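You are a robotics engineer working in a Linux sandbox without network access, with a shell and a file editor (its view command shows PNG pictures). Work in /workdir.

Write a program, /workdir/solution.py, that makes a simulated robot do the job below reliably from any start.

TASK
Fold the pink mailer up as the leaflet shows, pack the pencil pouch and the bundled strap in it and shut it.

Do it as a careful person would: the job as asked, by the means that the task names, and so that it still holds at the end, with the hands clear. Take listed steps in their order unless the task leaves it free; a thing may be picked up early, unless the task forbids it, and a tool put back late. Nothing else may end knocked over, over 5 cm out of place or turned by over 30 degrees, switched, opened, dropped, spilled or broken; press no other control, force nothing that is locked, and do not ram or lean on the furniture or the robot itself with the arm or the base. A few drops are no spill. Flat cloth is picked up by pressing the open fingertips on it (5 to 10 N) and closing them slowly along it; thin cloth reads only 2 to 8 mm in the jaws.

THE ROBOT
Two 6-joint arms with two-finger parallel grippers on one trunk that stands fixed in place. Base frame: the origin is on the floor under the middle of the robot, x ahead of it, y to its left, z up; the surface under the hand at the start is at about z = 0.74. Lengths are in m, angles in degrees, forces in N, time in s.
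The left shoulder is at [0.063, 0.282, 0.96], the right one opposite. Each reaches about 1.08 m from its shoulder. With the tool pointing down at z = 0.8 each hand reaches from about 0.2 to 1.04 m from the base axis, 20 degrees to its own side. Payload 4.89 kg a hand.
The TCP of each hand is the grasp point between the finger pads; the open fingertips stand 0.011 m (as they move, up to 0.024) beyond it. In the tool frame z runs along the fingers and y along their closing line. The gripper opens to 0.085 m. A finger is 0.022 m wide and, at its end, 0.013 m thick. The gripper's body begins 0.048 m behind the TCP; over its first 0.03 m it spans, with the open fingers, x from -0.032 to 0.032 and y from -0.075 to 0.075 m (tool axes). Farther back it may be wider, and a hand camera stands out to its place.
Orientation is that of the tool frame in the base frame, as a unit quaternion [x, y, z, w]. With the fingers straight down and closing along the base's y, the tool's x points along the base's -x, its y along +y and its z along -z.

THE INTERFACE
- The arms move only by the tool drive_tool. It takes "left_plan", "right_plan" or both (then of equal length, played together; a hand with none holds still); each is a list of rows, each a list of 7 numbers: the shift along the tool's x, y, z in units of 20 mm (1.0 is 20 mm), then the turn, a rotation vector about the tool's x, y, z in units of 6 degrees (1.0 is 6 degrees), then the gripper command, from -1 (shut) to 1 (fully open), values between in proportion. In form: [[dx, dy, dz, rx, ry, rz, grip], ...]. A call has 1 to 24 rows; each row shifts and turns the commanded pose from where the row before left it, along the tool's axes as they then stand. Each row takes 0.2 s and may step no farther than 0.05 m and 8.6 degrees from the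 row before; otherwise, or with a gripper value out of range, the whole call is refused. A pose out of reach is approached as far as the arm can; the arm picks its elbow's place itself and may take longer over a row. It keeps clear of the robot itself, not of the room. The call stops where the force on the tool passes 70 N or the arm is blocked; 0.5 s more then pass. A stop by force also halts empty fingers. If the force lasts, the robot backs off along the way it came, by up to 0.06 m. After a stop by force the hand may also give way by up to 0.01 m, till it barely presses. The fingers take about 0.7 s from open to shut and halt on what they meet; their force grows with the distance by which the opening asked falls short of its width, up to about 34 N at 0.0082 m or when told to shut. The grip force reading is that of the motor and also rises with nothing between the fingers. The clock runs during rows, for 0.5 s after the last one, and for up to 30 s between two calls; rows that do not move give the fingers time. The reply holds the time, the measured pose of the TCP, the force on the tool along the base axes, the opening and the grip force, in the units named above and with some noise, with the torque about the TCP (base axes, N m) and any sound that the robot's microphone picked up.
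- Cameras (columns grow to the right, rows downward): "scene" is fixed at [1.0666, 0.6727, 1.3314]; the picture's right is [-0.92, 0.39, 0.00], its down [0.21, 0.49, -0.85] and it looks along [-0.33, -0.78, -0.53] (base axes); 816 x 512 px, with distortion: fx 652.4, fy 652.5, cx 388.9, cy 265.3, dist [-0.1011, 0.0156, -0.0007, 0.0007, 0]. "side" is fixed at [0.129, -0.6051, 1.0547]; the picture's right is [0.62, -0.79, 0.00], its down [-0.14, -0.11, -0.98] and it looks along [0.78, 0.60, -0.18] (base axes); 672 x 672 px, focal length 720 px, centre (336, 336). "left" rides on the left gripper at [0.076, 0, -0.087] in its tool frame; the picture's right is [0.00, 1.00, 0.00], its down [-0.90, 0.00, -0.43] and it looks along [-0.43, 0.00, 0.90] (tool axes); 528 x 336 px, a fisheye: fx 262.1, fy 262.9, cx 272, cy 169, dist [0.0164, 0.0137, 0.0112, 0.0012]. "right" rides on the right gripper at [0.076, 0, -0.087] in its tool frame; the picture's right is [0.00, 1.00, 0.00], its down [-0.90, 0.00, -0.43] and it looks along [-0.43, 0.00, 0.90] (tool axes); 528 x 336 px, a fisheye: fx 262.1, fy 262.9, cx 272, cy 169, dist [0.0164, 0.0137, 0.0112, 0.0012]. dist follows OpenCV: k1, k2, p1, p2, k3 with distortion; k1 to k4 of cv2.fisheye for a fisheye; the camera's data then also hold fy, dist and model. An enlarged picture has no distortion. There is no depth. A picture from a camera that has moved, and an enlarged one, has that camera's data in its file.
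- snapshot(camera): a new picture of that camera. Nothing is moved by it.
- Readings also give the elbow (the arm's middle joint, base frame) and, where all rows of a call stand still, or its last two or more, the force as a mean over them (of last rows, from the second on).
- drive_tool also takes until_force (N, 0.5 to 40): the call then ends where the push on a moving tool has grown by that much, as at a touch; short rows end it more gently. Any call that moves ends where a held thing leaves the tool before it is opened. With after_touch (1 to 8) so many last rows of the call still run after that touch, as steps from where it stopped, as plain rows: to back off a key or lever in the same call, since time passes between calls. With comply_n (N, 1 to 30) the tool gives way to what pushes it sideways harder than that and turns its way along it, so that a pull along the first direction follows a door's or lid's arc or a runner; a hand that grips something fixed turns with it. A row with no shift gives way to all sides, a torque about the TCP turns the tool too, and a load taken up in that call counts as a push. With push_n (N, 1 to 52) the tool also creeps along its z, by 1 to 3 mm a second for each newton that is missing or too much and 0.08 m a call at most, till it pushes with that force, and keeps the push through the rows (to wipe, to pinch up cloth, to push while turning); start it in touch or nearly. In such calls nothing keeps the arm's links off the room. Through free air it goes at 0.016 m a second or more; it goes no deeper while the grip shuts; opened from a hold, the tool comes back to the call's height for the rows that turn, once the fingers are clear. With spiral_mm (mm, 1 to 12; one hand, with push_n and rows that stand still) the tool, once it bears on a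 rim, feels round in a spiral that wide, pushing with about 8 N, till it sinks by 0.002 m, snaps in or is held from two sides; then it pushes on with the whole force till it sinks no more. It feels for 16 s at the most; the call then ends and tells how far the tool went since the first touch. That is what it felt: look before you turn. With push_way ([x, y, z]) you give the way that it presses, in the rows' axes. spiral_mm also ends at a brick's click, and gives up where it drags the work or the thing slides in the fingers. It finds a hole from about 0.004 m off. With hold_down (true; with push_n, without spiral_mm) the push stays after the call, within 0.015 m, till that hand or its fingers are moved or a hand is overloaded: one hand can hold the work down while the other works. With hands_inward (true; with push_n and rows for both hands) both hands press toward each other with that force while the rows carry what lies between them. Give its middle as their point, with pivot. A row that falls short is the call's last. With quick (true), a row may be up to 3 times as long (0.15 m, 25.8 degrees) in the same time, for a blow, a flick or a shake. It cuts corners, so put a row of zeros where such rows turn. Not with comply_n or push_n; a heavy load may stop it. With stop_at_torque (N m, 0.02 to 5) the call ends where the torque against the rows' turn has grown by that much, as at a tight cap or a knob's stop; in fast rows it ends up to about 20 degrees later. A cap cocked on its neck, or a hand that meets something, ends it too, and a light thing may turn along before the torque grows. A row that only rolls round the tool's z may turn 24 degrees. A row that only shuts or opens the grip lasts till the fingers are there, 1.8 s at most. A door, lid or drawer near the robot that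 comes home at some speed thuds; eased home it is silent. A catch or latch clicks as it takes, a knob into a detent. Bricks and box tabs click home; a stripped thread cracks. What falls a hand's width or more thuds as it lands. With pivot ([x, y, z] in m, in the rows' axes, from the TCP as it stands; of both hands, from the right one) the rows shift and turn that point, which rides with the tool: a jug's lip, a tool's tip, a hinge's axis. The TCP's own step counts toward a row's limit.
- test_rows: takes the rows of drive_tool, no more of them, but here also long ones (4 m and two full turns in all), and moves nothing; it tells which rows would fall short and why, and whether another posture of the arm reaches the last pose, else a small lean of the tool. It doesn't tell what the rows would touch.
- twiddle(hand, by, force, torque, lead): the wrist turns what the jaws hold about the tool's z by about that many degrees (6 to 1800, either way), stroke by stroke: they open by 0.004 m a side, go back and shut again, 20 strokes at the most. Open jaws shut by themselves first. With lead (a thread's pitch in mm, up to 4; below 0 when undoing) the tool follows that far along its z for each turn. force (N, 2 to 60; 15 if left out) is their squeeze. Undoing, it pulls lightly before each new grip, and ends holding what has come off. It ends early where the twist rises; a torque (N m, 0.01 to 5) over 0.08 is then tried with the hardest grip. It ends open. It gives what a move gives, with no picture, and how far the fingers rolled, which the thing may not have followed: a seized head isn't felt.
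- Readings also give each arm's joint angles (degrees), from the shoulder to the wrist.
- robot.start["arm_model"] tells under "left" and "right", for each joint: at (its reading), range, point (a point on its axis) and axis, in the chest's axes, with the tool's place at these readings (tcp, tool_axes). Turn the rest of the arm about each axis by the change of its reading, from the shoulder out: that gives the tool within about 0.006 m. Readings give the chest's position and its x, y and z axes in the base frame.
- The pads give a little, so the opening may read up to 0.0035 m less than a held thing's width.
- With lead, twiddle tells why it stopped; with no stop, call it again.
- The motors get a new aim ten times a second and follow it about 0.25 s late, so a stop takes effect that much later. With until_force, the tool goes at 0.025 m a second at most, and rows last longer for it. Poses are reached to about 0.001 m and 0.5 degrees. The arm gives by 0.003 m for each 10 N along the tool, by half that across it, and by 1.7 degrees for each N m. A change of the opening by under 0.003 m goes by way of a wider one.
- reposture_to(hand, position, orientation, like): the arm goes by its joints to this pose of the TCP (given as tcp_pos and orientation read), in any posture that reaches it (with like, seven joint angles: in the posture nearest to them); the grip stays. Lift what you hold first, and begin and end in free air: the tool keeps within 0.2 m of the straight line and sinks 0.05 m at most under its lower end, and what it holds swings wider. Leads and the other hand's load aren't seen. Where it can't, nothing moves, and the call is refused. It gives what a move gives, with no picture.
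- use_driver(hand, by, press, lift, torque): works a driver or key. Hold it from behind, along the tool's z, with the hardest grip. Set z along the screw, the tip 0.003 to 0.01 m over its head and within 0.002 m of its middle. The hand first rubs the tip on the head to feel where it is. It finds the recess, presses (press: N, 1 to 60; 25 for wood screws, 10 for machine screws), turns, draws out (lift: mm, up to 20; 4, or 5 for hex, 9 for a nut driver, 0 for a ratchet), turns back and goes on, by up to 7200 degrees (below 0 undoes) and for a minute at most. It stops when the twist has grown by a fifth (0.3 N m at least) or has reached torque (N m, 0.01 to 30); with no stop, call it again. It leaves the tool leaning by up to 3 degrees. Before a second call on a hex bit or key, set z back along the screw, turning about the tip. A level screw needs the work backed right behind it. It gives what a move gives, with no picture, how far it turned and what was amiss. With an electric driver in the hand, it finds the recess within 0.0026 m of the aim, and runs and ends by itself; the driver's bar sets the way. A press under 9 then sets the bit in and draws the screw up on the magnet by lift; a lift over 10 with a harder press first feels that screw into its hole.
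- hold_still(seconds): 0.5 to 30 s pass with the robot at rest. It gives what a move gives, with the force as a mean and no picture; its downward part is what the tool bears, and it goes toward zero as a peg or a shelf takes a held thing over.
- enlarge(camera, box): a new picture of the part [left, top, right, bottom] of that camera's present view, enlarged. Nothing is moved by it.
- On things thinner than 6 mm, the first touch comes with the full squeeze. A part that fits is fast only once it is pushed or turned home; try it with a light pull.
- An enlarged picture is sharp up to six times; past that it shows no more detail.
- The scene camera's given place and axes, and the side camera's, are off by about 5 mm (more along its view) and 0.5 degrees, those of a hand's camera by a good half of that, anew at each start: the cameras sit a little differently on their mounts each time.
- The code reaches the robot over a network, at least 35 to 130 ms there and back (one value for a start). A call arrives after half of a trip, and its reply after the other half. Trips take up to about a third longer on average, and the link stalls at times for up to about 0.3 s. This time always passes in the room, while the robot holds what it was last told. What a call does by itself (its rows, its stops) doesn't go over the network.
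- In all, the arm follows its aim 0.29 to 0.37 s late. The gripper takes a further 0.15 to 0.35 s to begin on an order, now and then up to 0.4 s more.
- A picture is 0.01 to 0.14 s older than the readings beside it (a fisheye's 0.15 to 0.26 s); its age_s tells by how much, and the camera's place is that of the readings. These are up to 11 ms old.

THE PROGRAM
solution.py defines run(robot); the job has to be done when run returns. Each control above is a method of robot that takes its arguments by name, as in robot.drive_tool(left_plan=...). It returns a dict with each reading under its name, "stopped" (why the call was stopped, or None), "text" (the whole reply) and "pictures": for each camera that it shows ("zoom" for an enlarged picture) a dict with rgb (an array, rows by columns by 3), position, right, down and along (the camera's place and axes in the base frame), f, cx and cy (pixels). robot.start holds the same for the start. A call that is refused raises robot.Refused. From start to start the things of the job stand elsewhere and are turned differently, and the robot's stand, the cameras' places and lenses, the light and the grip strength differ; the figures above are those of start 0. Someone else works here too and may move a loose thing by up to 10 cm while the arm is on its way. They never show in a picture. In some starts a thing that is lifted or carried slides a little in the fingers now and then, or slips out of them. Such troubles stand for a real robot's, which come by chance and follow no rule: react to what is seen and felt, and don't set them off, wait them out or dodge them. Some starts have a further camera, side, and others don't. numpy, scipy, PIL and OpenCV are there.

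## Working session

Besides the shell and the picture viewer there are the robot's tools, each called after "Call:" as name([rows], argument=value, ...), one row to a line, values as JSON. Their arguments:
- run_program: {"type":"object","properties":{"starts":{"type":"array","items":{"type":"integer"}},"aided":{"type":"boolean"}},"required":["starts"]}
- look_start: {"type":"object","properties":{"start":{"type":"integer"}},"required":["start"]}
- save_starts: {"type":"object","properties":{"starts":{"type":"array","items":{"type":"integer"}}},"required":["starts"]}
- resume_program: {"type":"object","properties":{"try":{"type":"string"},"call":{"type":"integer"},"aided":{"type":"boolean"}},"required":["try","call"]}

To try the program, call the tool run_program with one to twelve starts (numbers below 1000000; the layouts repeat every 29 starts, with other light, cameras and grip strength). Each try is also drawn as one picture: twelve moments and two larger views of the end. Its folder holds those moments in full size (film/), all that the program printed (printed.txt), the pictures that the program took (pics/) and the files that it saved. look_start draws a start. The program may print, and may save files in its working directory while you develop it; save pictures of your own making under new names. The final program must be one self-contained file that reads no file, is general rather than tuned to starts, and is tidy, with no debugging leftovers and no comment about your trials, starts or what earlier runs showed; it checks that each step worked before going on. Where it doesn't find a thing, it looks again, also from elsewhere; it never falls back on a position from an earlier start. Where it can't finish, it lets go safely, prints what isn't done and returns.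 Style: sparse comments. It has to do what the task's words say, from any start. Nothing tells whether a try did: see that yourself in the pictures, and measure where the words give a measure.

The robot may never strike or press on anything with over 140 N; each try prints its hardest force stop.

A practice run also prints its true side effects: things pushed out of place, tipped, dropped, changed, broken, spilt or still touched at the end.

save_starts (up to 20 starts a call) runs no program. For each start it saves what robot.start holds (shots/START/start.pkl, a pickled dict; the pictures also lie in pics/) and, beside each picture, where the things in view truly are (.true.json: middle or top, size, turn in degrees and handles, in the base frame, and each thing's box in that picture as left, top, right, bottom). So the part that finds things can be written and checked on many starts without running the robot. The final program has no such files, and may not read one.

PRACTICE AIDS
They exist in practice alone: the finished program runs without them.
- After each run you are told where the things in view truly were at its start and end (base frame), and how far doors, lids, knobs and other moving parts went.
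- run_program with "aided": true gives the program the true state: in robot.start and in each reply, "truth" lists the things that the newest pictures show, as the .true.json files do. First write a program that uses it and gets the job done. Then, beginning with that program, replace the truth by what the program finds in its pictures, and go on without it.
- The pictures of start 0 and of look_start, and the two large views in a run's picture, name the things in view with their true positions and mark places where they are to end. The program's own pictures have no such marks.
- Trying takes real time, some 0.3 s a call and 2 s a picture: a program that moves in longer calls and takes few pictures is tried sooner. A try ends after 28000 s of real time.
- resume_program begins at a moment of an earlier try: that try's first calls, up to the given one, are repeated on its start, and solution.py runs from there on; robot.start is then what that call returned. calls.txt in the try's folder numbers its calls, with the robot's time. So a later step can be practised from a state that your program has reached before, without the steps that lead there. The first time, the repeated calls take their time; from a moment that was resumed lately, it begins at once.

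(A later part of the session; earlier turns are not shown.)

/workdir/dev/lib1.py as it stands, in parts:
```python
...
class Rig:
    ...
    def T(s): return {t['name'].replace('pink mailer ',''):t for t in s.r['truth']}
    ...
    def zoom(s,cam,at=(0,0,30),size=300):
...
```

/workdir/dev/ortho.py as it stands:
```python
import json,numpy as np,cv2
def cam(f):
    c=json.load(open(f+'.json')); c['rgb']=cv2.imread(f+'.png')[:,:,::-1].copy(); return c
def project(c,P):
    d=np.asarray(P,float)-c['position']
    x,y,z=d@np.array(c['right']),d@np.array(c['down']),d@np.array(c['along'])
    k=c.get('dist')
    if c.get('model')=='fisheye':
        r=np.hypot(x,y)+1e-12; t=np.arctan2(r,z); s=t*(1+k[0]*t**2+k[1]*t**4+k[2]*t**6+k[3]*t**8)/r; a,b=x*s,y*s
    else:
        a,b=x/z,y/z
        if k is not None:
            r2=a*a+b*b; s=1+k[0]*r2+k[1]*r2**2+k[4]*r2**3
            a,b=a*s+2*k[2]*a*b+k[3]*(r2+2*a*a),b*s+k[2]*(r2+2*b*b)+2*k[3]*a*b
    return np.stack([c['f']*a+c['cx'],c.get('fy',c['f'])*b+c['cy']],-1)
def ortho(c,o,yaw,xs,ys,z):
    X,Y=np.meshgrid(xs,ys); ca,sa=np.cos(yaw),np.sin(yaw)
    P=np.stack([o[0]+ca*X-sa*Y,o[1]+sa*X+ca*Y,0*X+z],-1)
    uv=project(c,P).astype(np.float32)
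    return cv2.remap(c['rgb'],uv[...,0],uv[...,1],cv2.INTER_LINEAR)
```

Call:
run_program(starts=[0], aided=true)

```text
start 0: the program ran to its end; ended at 28 s after 18 calls; force stops 0; side effects: none; picture: runs/013_start0/film.png
truly, at the start (base frame, m): pink mailer middle [0.734, -0.047, 0.741], turned -104.0 degrees; pencil pouch middle [0.993, 0.095, 0.749], turned 93.0 degrees; pink mailer inside top [0.738, -0.048, 0.743], turned -104.0 degrees; bundled strap middle [0.948, -0.297, 0.748], turned -100.0 degrees; pink mailer right inner wall middle [0.688, -0.227, 0.741], turned to 0.0 degrees (shut 90.0, open 0.0); pivot pin middle [0.715, -0.47, 0.763], turned -90.0 degrees; pink mailer right wall top middle [0.696, -0.196, 0.741], turned to 0.0 degrees (shut 90.0, open 0.0); pink mailer left inner wall middle [0.78, 0.133, 0.741], turned to 0.0 degrees (shut 90.0, open 0.0); pink mailer right outer wall middle [0.704, -0.164, 0.741], turned to -0.0 degrees (shut 90.0, open 0.0); pink mailer right front ear middle [0.627, -0.134, 0.741], turned to -0.0 degrees (shut 90.0, open 0.0); return spring middle [0.785, -0.47, 0.755], turned -90.0 degrees; pink mailer left wall top middle [0.772, 0.102, 0.741], turned to 0.0 degrees (shut 90.0, open 0.0); pink mailer left front ear middle [0.682, 0.081, 0.741], turned to -0.0 degrees (shut 90.0, open 0.0); ball grip middle [0.715, -0.555, 0.758], turned -90.0 degrees; pink mailer left outer wall middle [0.764, 0.07, 0.741], turned to -0.0 degrees (shut 90.0, open 0.0); press ram middle [0.865, -0.47, 0.791], turned -90.0 degrees
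truly, at the end (base frame, m): pink mailer middle [0.734, -0.047, 0.741], turned -104.0 degrees; pencil pouch middle [0.993, 0.095, 0.749], turned 93.0 degrees; pink mailer inside top [0.738, -0.048, 0.743], turned -104.0 degrees; bundled strap middle [0.948, -0.297, 0.748], turned -100.0 degrees; pink mailer right inner wall middle [0.688, -0.227, 0.741], turned to 0.0 degrees (shut 90.0, open 0.0); pink mailer right front ear middle [0.627, -0.134, 0.741], turned to -0.0 degrees (shut 90.0, open 0.0); pink mailer right wall top middle [0.696, -0.196, 0.741], turned to 0.0 degrees (shut 90.0, open 0.0); pink mailer left inner wall middle [0.78, 0.133, 0.741], turned to 0.0 degrees (shut 90.0, open 0.0); pink mailer right outer wall middle [0.704, -0.164, 0.741], turned to -0.0 degrees (shut 90.0, open 0.0); pink mailer left wall top middle [0.772, 0.102, 0.741], turned to 0.0 degrees (shut 90.0, open 0.0); pink mailer left front ear middle [0.682, 0.081, 0.741], turned to -0.0 degrees (shut 90.0, open 0.0); pivot pin middle [0.715, -0.47, 0.763], turned -90.0 degrees; pink mailer left outer wall middle [0.764, 0.07, 0.741], turned to -0.0 degrees (shut 90.0, open 0.0); pink mailer right back ear middle [0.786, -0.175, 0.741], turned to 0.0 degrees (shut 90.0, open 0.0); pink mailer front wall middle [0.654, -0.026, 0.741], turned to 0.0 degrees (shut 90.0, open 0.0); return spring middle [0.785, -0.47, 0.755], turned -90.0 degrees
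truly, parts that move: pink mailer right inner wall turns from 90 (shut) to 0 (open) degrees: 0 at the start, 0 to 0 on the way, 0 at the end; pink mailer right wall top turns from 90 (shut) to 0 (open) degrees: 0 at the start, 0 to 0 on the way, 0 at the end; pink mailer left inner wall turns from 90 (shut) to 0 (open) degrees: 0 at the start, 0 to 0 on the way, 0 at the end; pink mailer right outer wall turns from 90 (shut) to 0 (open) degrees: -0 at the start, -0 to -0 on the way, -0 at the end; pink mailer right front ear turns from 90 (shut) to 0 (open) degrees: -0 at the start, -0 to -0 on the way, -0 at the end; pink mailer left wall top turns from 90 (shut) to 0 (open) degrees: 0 at the start, 0 to 0 on the way, 0 at the end; pink mailer left front ear turns from 90 (shut) to 0 (open) degrees: -0 at the start, -0 to -0 on the way, -0 at the end; pink mailer left outer wall turns from 90 (shut) to 0 (open) degrees: -0 at the start, -0 to -0 on the way, -0 at the end
[0.5227, -0.2974, 0.9786] [0.439, 0.898, -0.002, 0.001] 0.0
[0.5235, -0.2969, 0.9784] [-0.325, 0.946, 0.001, 0.002] 0.0
[0.5232, -0.2984, 0.9789] [0.436, 0.9, 0.0, -0.001] 0.0425
[0.5228, -0.2975, 0.979] [-0.321, 0.947, 0.001, 0.0] 0.0425
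[0.5227, -0.2975, 0.979] [0.436, 0.9, 0.0, 0.0] 0.0851
[0.5227, -0.2973, 0.9792] [-0.324, 0.946, 0.001, 0.0] 0.0851
```

View /workdir/tmp/a.png

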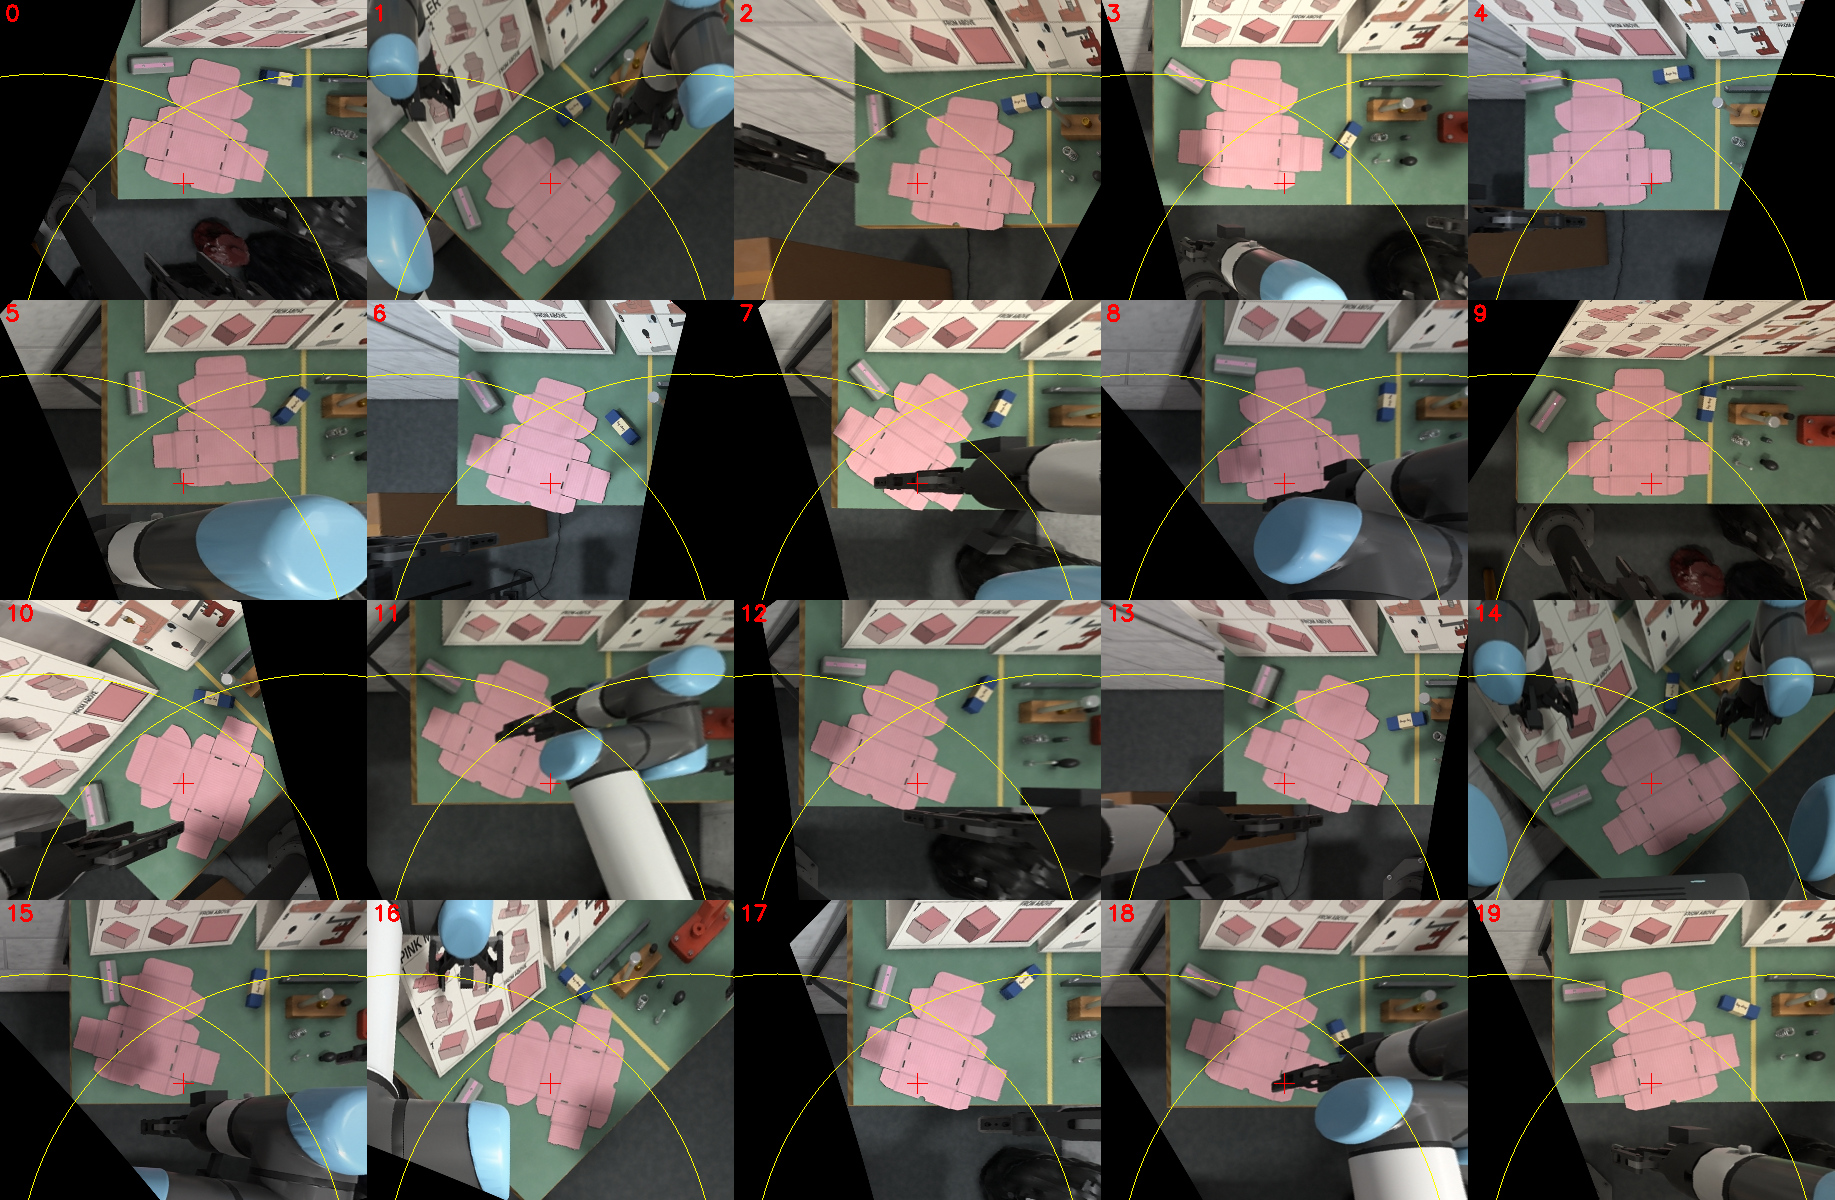

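```bash
cd /workdir
python3 - <<'E'
import sys,glob; sys.path.insert(0,'/workdir/dev')
from ortho import *
from scipy.spatial.transform import Rotation as Rot
import ast,re
L=[l for l in open('/workdir/runs/013_start0/printed.txt')]
fs=sorted(glob.glob('/workdir/runs/013_start0/pics/*zoom.png'))
tiles=[]
for k,(f,l) in enumerate(zip(fs,L)):
    p,q=[np.array(ast.literal_eval(x)) for x in re.findall(r'\[.*?\]',l)]
    R=Rot.from_quat(q).as_matrix(); c=cam(f[:-4])
    u=R[:,0] if k%2==0 else R[:,1]
    a=np.arange(-110,110,0.4); z=np.arange(-190,45,0.4)
    A,Z=np.meshgrid(a,z)
    P=p+A[...,None]*u/1000+Z[...,None]*R[:,2]/1000
    uv=project(c,P).astype(np.float32)
    im=cv2.remap(c['rgb'],uv[...,0],uv[...,1],cv2.INTER_LINEAR)
    im=(255*(im/255.)**0.55).astype(np.uint8)
    for v in range(-100,101,20):
        x=int((v+110)/0.4); im[::3,x]=(255,0,0); cv2.putText(im,str(v),(x-10,12),0,0.35,(255,255,0))
    for v in range(-180,41,20):
        y=int((v+190)/0.4); im[y,::3]=(255,0,0); cv2.putText(im,str(v),(2,y),0,0.35,(255,255,0))
    tiles.append(im)
M=np.vstack([np.hstack(tiles[0:6:2]),np.hstack(tiles[1:6:2])])
cv2.imwrite('/workdir/tmp/a.png',M[:,:,::-1])
E
```

```text
(no output)
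```

View /workdir/tmp/a.png

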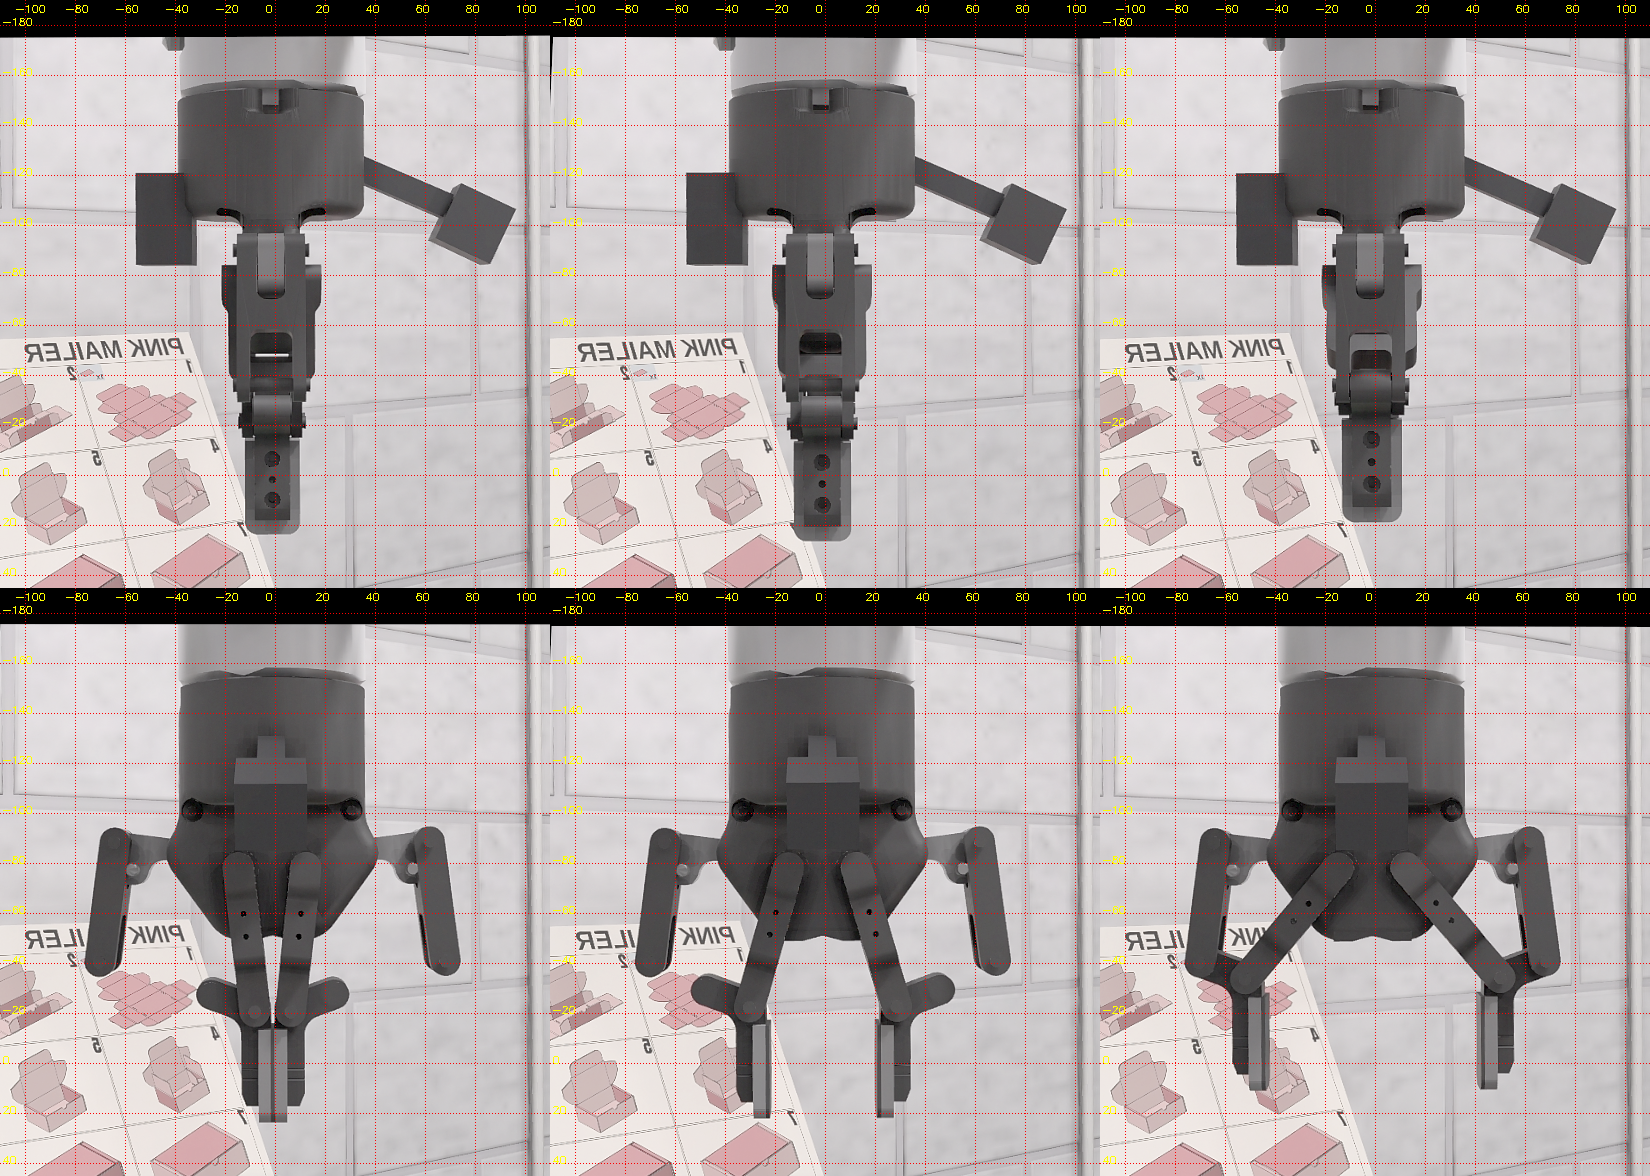

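```bash
cd /workdir
cat > dev/kin.py <<'E'
import numpy as np,pickle
from scipy.spatial.transform import Rotation as Rot
from scipy.spatial import cKDTree
np.set_printoptions(precision=1,suppress=True,linewidth=160)
ST=pickle.load(open('/workdir/shots/0/start.pkl','rb'))
J=[0,1,3,4,5,6]
def unit(v): v=np.array(v,float); return v/np.linalg.norm(v)
def rot(ax,a): return Rot.from_rotvec(unit(ax)*np.radians(a)).as_matrix()
def rz(a): return rot([0,0,1],a)
def tool(cam_az,lean_az=0,lean=0):
    return rot([-np.sin(np.radians(lean_az)),np.cos(np.radians(lean_az)),0],lean)@rz(cam_az-180)@np.diag([-1.,1,-1])
def boxpts(lo,hi,d=7):
    g=[np.linspace(a,b,max(2,int(np.ceil((b-a)/d))+1)) for a,b in zip(lo,hi)]
    P=np.stack(np.meshgrid(*g,indexing='ij'),-1).reshape(-1,3)
    return P[np.any((P<=np.array(lo)+1e-6)|(P>=np.array(hi)-1e-6),1)]
def gripper(gap=0):
    h=gap/2; up=57-np.sqrt(57**2-(h-2)**2) if gap>4 else 0
    up=min(up*0.8,13)
    B={'pad':([-11,h,-37-up],[11,h+6.5,-up]),'fol':([-7.5,h,-43-up],[7.5,h+12.5,-6.5-up]),'lump':([-13,h,-58-up],[13,h+30,-43-up]),
       'link':([-15,58,-119],[15,75,-59]),'drv':([-6,30,-119],[6,60,-100]),'in':([-19,2,-108],[19,h*0.6+18,-58]),'palm':([-15,0,-125],[15,35,-85])}
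    out={}
    for k,(a,b) in B.items():
        P=boxpts(a,b); out[k]=np.vstack([P,P*[1,-1,1]])
    out['box']=boxpts([-55,-15,-144],[-32,15,-108]); out['cam']=np.vstack([boxpts([65,-15,-139],[96,15,-109]),boxpts([36,-6,-150],[66,6,-135])])
    t=np.linspace(0,2*np.pi,24,endpoint=False)
    out['cyl']=np.array([[38*np.cos(a),38*np.sin(a),z] for a in t for z in np.arange(-215,-124,10)])
    return out
class Arm:
    def __init__(s,h):
        m=ST['arm_model'][h]; s.h=h
        s.at=np.array(m['at'])[J]; s.rng=np.array(m['range'])[J]; s.pt=np.array(m['point'])[J]*1000+[0,0,960]
        s.ax=np.array([unit(m['axis'][j]) for j in J]); s.R0=Rot.from_matrix(np.array(m['tool_axes']).T).as_matrix()
        s.p0=np.array(m['tcp'])*1000+[0,0,960]+s.R0[:,2]*24; s.q=s.at.copy()
    def fk(s,q):
        R=np.eye(3); t=np.zeros(3); P=[];A=[]
        for i in range(6):
            p=R@s.pt[i]+t; a=R@s.ax[i]; P.append(p); A.append(a)
            Q=Rot.from_rotvec(a*np.radians(q[i]-s.at[i])).as_matrix(); R=Q@R; t=Q@(t-p)+p
        return R@s.p0+t,R@s.R0,np.array(P),np.array(A)
    def step(s,q,p,R,n=12):
        for _ in range(n):
            c,C,P,A=s.fk(q); e=np.r_[p-c,200*Rot.from_matrix(R@C.T).as_rotvec()]
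            if np.linalg.norm(e)<0.3: break
            Jm=np.vstack([np.cross(A,c-P).T,200*A.T])
            d=np.degrees(Jm.T@np.linalg.solve(Jm@Jm.T+25*np.eye(6),e)); d*=min(1,15/np.abs(d).max())
            q=np.clip(q+d,s.rng[:,0],s.rng[:,1])
        return q,np.linalg.norm(e)
    def go(s,p,R,q=None):
        q=s.q if q is None else q; c,C,_,_=s.fk(q); rv=Rot.from_matrix(C.T@R).as_rotvec()
        n=int(max(np.linalg.norm(p-c)/60,np.linalg.norm(rv)/0.3))+1
        for i in range(1,n+1): q,e=s.step(q,c+(p-c)*i/n,C@Rot.from_rotvec(rv*i/n).as_matrix(),4 if i<n else 25)
        s.q=q; return e
    def caps(s):
        c,C,P,A=s.fk(s.q); w2=P[4]; w3=P[5]; z=C[:,2]; a3=unit(w2-P[3]); a4=unit(w3-w2)
        return [(c-z*215,w3-z*55,42),(w3,w2-a4*55,42),(w2,P[3]-a3*55,44),(P[3],P[2],45),(P[2],P[2]+a3*190,60),(P[2]+a3*135,P[1],56)]
    def cloud(s,gap=0):
        c,C,_,_=s.fk(s.q); return {k:v@C.T+c for k,v in gripper(gap).items()}
def seg(a,b): return np.linspace(a,b,max(2,int(np.linalg.norm(b-a)/12)))
def body(arm,gap):
    L=[(k,v,0) for k,v in arm.cloud(gap).items()]
    return L+[(n,seg(a,b),r) for n,(a,b,r) in zip(('w3','w2','w1','fore','elbow','upper'),arm.caps())]
def between(A,B,ga=0,gb=0):
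    best=(1e9,); TB=[(k,cKDTree(v),r) for k,v,r in body(B,gb)]
    for k,v,r in body(A,ga):
        for k2,t,r2 in TB:
            d=t.query(v)[0].min()-r-r2
            if d<best[0]: best=(round(d),k,k2)
    return best
def panels(a):
    """a: dict of hinge angles; returns name -> points (box frame, mm)"""
    def poly(P):
        import cv2
        P=np.array(P,np.float32); lo,hi=P.min(0),P.max(0)
        G=[(x,y) for x in np.arange(lo[0],hi[0],5.) for y in np.arange(lo[1],hi[1],5.) if cv2.pointPolygonTest(P,(float(x),float(y)),False)>=0]
        E=np.vstack([np.linspace(P[i-1],P[i],int(np.linalg.norm(P[i]-P[i-1])/3)+2) for i in range(len(P))])
        Q=np.vstack([G,E]); return np.c_[Q,np.full(len(Q),1.5)]
    global _PC
    rect=lambda x0,x1,y0,y1:[(x0,y0),(x1,y0),(x1,y1),(x0,y1)]
    if '_PC' not in globals():
        ear=[(87.5,56),(131,56),(136,60),(136,94),(112,109),(87.5,110.5)]
        D={'fw':(None,(0,-54),(-1,0),rect(-87.5,87.5,-112.8,-54)),'bw':(None,(0,54),(1,0),rect(-87.5,87.5,54,113.6)),
           'lid':('bw',(0,113.6),(1,0),rect(-79.3,79.3,113.6,217.6)),'tuck':('lid',(0,217.6),(1,0),[(-74.5,217.6),(74.5,217.6),(74.5,256),(60,270),(-60,270),(-74.5,256)])}
        for n,k in (('r',1),('l',-1)):
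            m=lambda P,sy=1:[(k*x,sy*y) for x,y in P]
            D[n+'fe']=('fw',(k*87.5,0),(0,-k),m(ear,-1)); D[n+'be']=('bw',(k*87.5,0),(0,-k),m(ear))
            D[n+'w']=('lid',(k*79.3,0),(0,-k),m([(79.3,115.5),(92,119),(110,135),(128.5,160),(128.5,192.5),(79.3,210)]))
            D[n+'o']=(None,(k*90.7,0),(0,-k),m(rect(90.7,149.8,-55,55))); D[n+'t']=(n+'o',(k*149.8,0),(0,-k),m(rect(149.8,156.7,-51,51))); D[n+'i']=(n+'t',(k*156.7,0),(0,-k),m(rect(156.7,215,-50,50)))
        _PC={k:(v[0],np.array([*v[1],1.5]),np.array([*v[2],0.]),poly(v[3])) for k,v in D.items()}
    out={}
    for k,(par,p,ax,P) in _PC.items():
        j=k
        while j:
            par,p,ax,_=_PC[j]
            if a.get(j): P=(P-p)@rot(ax,a[j]).T+p
            j=par
        out[k]=P
    return out
class Scene:
    def __init__(s,x=670,y=0,yaw=-90):
        s.o=np.array([x,y,740.]); s.B=rz(yaw); s.arm={'l':Arm('left'),'r':Arm('right')}; s.gap={'l':0,'r':0}
    def put(s,h,p,R,gap=0):
        s.gap[h]=gap; e=s.arm[h].go(s.o+s.B@np.array(p,float),s.B@R); return e
    def card(s,h,a,skip=('pad',)):
        res=[]; cl={k:(v-s.o)@s.B for k,v in s.arm[h].cloud(s.gap[h]).items() if k not in skip}
        for n,P in panels(a).items():
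            if P[:,2].max()<2: continue
            t=cKDTree(P); d,k=min((t.query(v)[0].min()-1.5,k) for k,v in cl.items()); res.append((round(d),k,n))
        low=min((round(((v-s.o)[:,2]).min()-r),k) for k,v,r in body(s.arm[h],s.gap[h]) if k not in('pad','fol'))
        return sorted(res)[:2],low
    def show(s,tag,a,**hands):
        out=tag
        for h,v in hands.items():
            e=s.put(h,*v); out+=' | %s %s q%s %s'%(h,'FAIL%.0f'%e if e>1 else 'ok',np.round(s.arm[h].q).astype(int),s.card(h,a))
        print(out,'| gap',between(s.arm['l'],s.arm['r'],s.gap['l'],s.gap['r']))
E
cat > tmp/t.py <<'E'
import sys; sys.path.insert(0,'/workdir/dev')
from kin import *
for x,y,yaw in ((749,101,-94),(750,-110,-87),(742,163,-114),(673,-91,-14),(562,-38,-44),(736,52,-123)):
    S=Scene(x,y,yaw)
    S.show('%d %d lift'%(x,y),{},l=([-35,35,-10],tool(180+90,0,0),85),r=([20,-124,0],tool(-90,0,0)))
    S.show('   lift40',{'fw':40},r=([20,-110,38],tool(-90,0,0)))
    S.show('   end',{'fw':150},r=([40,-20,30],tool(-90,-60,30)))
E
python3 tmp/t.py
```

```text
749 101 lift | l ok q[ 12  54  70 123  90   8] ([], (46, 'lump')) | r ok q[ 32  50  75 125  90  36] ([], (43, 'lump')) | gap (11, 'w1', 'w3')
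   lift40 | r ok q[ 31  49  71 120  90  35] ([(5, 'fol', 'fw'), (54, 'fol', 'rfe')], (81, 'lump')) | gap (-6, 'w2', 'w3')
   end | r ok q[ 27  50  87 167  90  31] ([(9, 'fol', 'fw'), (33, 'fol', 'rfe')], (54, 'lump')) | gap (3, 'cam', 'link')
750 -110 lift | l ok q[ 25  68  41 109  90  28] ([], (46, 'lump')) | r ok q[ 14  37 101 138  90  11] ([], (43, 'lump')) | gap (26, 'cam', 'box')
   lift40 | r ok q[ 14  35  97 132  90  11] ([(5, 'fol', 'fw'), (54, 'fol', 'rfe')], (81, 'lump')) | gap (30, 'cam', 'box')
   end | r ok q[  6  41 106 174  77   6] ([(9, 'fol', 'fw'), (33, 'fol', 'rfe')], (54, 'lump')) | gap (3, 'cam', 'link')
742 163 lift | l ok q[  8  52  73 125  90 -16] ([], (46, 'lump')) | r ok q[ 38  60  56 115  90  62] ([], (43, 'lump')) | gap (-10, 'w2', 'w3')
   lift40 | r ok q[ 38  58  53 111  90  62] ([(5, 'fol', 'fw'), (54, 'fol', 'rfe')], (81, 'lump')) | gap (-45, 'w2', 'w3')
   end | r ok q[ 36  54  76 157 105  57] ([(9, 'fol', 'fw'), (33, 'fol', 'rfe')], (54, 'lump')) | gap (3, 'cam', 'link')
673 -91 lift | l ok q[ 28  50  77 127  90 104] ([], (46, 'lump')) | r ok q[  7  38 100 138  90 -69] ([], (43, 'lump')) | gap (26, 'cam', 'box')
   lift40 | r ok q[  8  35  98 133  90 -68] ([(5, 'fol', 'fw'), (54, 'fol', 'rfe')], (81, 'lump')) | gap (30, 'cam', 'box')
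   end | r ok q[  3  44  87 123  61 -75] ([(9, 'fol', 'fw'), (33, 'fol', 'rfe')], (54, 'lump')) | gap (3, 'cam', 'link')
562 -38 lift | l ok q[ 27  40  99 138  90  73] ([], (46, 'lump')) | r ok q[ 18  27 122 148  90 -28] ([], (43, 'lump')) | gap (26, 'cam', 'box')
   lift40 | r ok q[ 19  23 119 142  90 -27] ([(5, 'fol', 'fw'), (54, 'fol', 'rfe')], (81, 'lump')) | gap (30, 'cam', 'box')
   end | r ok q[  9  32 119 164  63 -34] ([(9, 'fol', 'fw'), (33, 'fol', 'rfe')], (54, 'lump')) | gap (3, 'cam', 'link')
736 52 lift | l ok q[ 17  57  63 120  90 -16] ([], (46, 'lump')) | r ok q[ 33  51  73 124  90  66] ([], (43, 'lump')) | gap (-10, 'w2', 'w3')
   lift40 | r ok q[ 32  49  71 120  90  65] ([(5, 'fol', 'fw'), (54, 'fol', 'rfe')], (81, 'lump')) | gap (-45, 'w2', 'w3')
   end | r ok q[ 31  47  90 163 106  60] ([(9, 'fol', 'fw'), (33, 'fol', 'rfe')], (54, 'lump')) | gap (3, 'cam', 'link')
```

```bash
cd /workdir; ls -la . dev; cat dev/lib1.py
```

```text
.:
total 44
drwxr-xr-x  8 agent agent 4096 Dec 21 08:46 .
drwxr-xr-x 22 root  root  4096 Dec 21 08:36 ..
drwxr-xr-x  2 agent agent 4096 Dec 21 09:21 dev
drwxr-xr-x  2 agent agent 4096 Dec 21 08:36 pics
drwxr-xr-x 14 agent agent 4096 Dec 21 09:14 runs
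drwxr-xr-x 22 agent agent 4096 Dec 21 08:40 shots
-rw-r--r--  1 agent agent 4556 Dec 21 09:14 solution.py
drwxr-xr-x  3 agent agent 4096 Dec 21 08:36 start0
drwxr-xr-x  2 agent agent 4096 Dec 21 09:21 tmp

dev:
total 40
drwxr-xr-x 2 agent agent 4096 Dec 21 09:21 .
drwxr-xr-x 8 agent agent 4096 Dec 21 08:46 ..
-rw-r--r-- 1 agent agent 1160 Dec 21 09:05 e1.py
-rw-r--r-- 1 agent agent  480 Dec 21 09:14 e2.py
-rw-r--r-- 1 agent agent 6653 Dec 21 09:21 kin.py
-rw-r--r-- 1 agent agent  657 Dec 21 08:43 lib0.py
-rw-r--r-- 1 agent agent 4076 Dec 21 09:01 lib1.py
-rw-r--r-- 1 agent agent 1095 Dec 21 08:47 mont.py
-rw-r--r-- 1 agent agent  948 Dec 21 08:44 ortho.py
import numpy as np, time
from scipy.spatial.transform import Rotation as Rot, Slerp
np.set_printoptions(precision=1,suppress=True,linewidth=160)
TIP=0.024
def unit(v): v=np.array(v,float); return v/np.linalg.norm(v)
def rz(a): return Rot.from_euler('z',a,degrees=True).as_matrix()
def rot(ax,a): return Rot.from_rotvec(unit(ax)*np.radians(a)).as_matrix()
def tool(cam_az,lean_az=0,lean=0):
    R=rz(cam_az-180)@np.diag([-1.,1,-1])
    return rot([-np.sin(np.radians(lean_az)),np.cos(np.radians(lean_az)),0],lean)@R
class Rig:
    def __init__(s,robot):
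        s.robot=robot; s.r=robot.start; s.g={h:2*s.r[h+'_opening']/0.085-1 if s.r[h+'_opening']>0.003 else -1 for h in('left','right')}
        s.g={h:min(1,v) for h,v in s.g.items()}
        s.frame()
    def T(s): return {t['name'].replace('pink mailer ',''):t for t in s.r['truth']}
    def frame(s):
        T=s.T(); m=T['pink mailer']; a=np.radians(m['yaw'])
        for n in ('outer wall','front ear','back ear'):
            if 'left '+n in T and 'right '+n in T:
                d=np.array(T['right '+n]['pivot'])-T['left '+n]['pivot']; a=np.arctan2(d[1],d[0]); break
        s.o=np.array([*m['centre'][:2],0.74]); s.B=rz(np.degrees(a))
    def pose(s,h):
        R=Rot.from_quat(s.r[h+'_orientation']).as_matrix()
        return np.array(s.r[h+'_tcp_pos'],float),R
    def tip(s,h):
        p,R=s.pose(h); return s.B.T@(p+R[:,2]*TIP-s.o)*1000
    def world(s,tip,R):
        R=s.B@R; return s.o+s.B@np.array(tip,float)/1000-R[:,2]*TIP,R
    def rows(s,h,way,step,dang=8):
        p,R=s.pose(h); out=[]
        for tip,Rb in way:
            p2,R2=s.world(tip,Rb)
            rv=Rot.from_matrix(R.T@R2).as_rotvec()
            n=max(1,int(np.ceil(max(np.linalg.norm(p2-p)*1000/step,np.degrees(np.linalg.norm(rv))/dang))))
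            for i in range(n):
                out.append(list(map(float,[*(R.T@(p2-p)/n/0.02),*(np.degrees(rv/n)/6),s.g[h]])))
                R=R@Rot.from_rotvec(rv/n).as_matrix()
            p=p2
        return out
    def go(s,h,*way,step=40,g=None,**kw):
        if g is not None: s.g[h]=g
        rows=s.rows(h,way,step)
        for i in range(0,len(rows),24):
            s.r=s.robot.drive_tool(**{h+'_plan':rows[i:i+24]},**kw)
            if s.r['stopped']: break
        e=np.linalg.norm(s.tip(h)-way[-1][0])
        if 'until_force' in kw: return bool(s.r['stopped'])
        if s.r['stopped'] or e>4: print('  !',h,str(s.r['stopped'])[:170],'err %.1f'%e)
        if s.r['stopped'] or (e>10 and 'push_n' not in kw): s.log('abort'); raise SystemExit
    def raw(s,h,rows,**kw):
        s.r=s.robot.drive_tool(**{h+'_plan':rows},**kw)
        if s.r['stopped']: print('  !',h,s.r['stopped'])
    def hold(s,h,n=12):
        p,R=s.pose(h)
        s.raw(h,[[0,0,0,0,0,0,s.g[h]]]*4,push_n=n,hold_down=True,push_way=list(map(float,R.T@[0,0,-1])))
    def wait(s,t=0.5): s.r=s.robot.hold_still(seconds=t)
    def log(s,tag,h=None,names=None):
        T=s.T(); m=T['pink mailer']
        o=s.B.T@(np.array(m['centre'])-s.o)*1000
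        a=' '.join('%s=%.0f'%(''.join(w[0] for w in n.split()),t['now']) for n,t in T.items() if 'now' in t and abs(t['now'])>0.5)
        f=''
        for k in ([h] if h else ('left','right')):
            F=s.r.get(k+'_mean force',s.r[k+'_wrist_force'])
            f+=' %s %s F%s'%(k[0],s.tip(k),s.B.T@F)
        print('%s t%.0f%s | box %s y%.0f t%s | %s'%(tag,s.r['time'],f,o,m['yaw'],m.get('tilt'),a))
    def zoom(s,cam,at=(0,0,30),size=300):
        c=s.robot.start['pictures'][cam] if hasattr(s,'nocam') is False and cam in s.robot.start['pictures'] else None
        if c is None:
            s.cams=getattr(s,'cams',{})
            if cam not in s.cams: s.cams[cam]=s.robot.snapshot(camera=cam)['pictures'][cam]
            c=s.cams[cam]
        d=s.o+s.B@np.array(at)/1000-c['position']; z=d@c['along']
        u,v=c['cx']+c['f']*(d@c['right'])/z,c['cy']+c['f']*(d@c['down'])/z
        H,W=c['rgb'].shape[:2]; w=c['f']*size/1000/z/2; hh=w*H/W
        s.robot.enlarge(camera=cam,box=[int(max(0,u-w)),int(max(0,v-hh)),int(min(W,u+w)),int(min(H,v+hh))])
```

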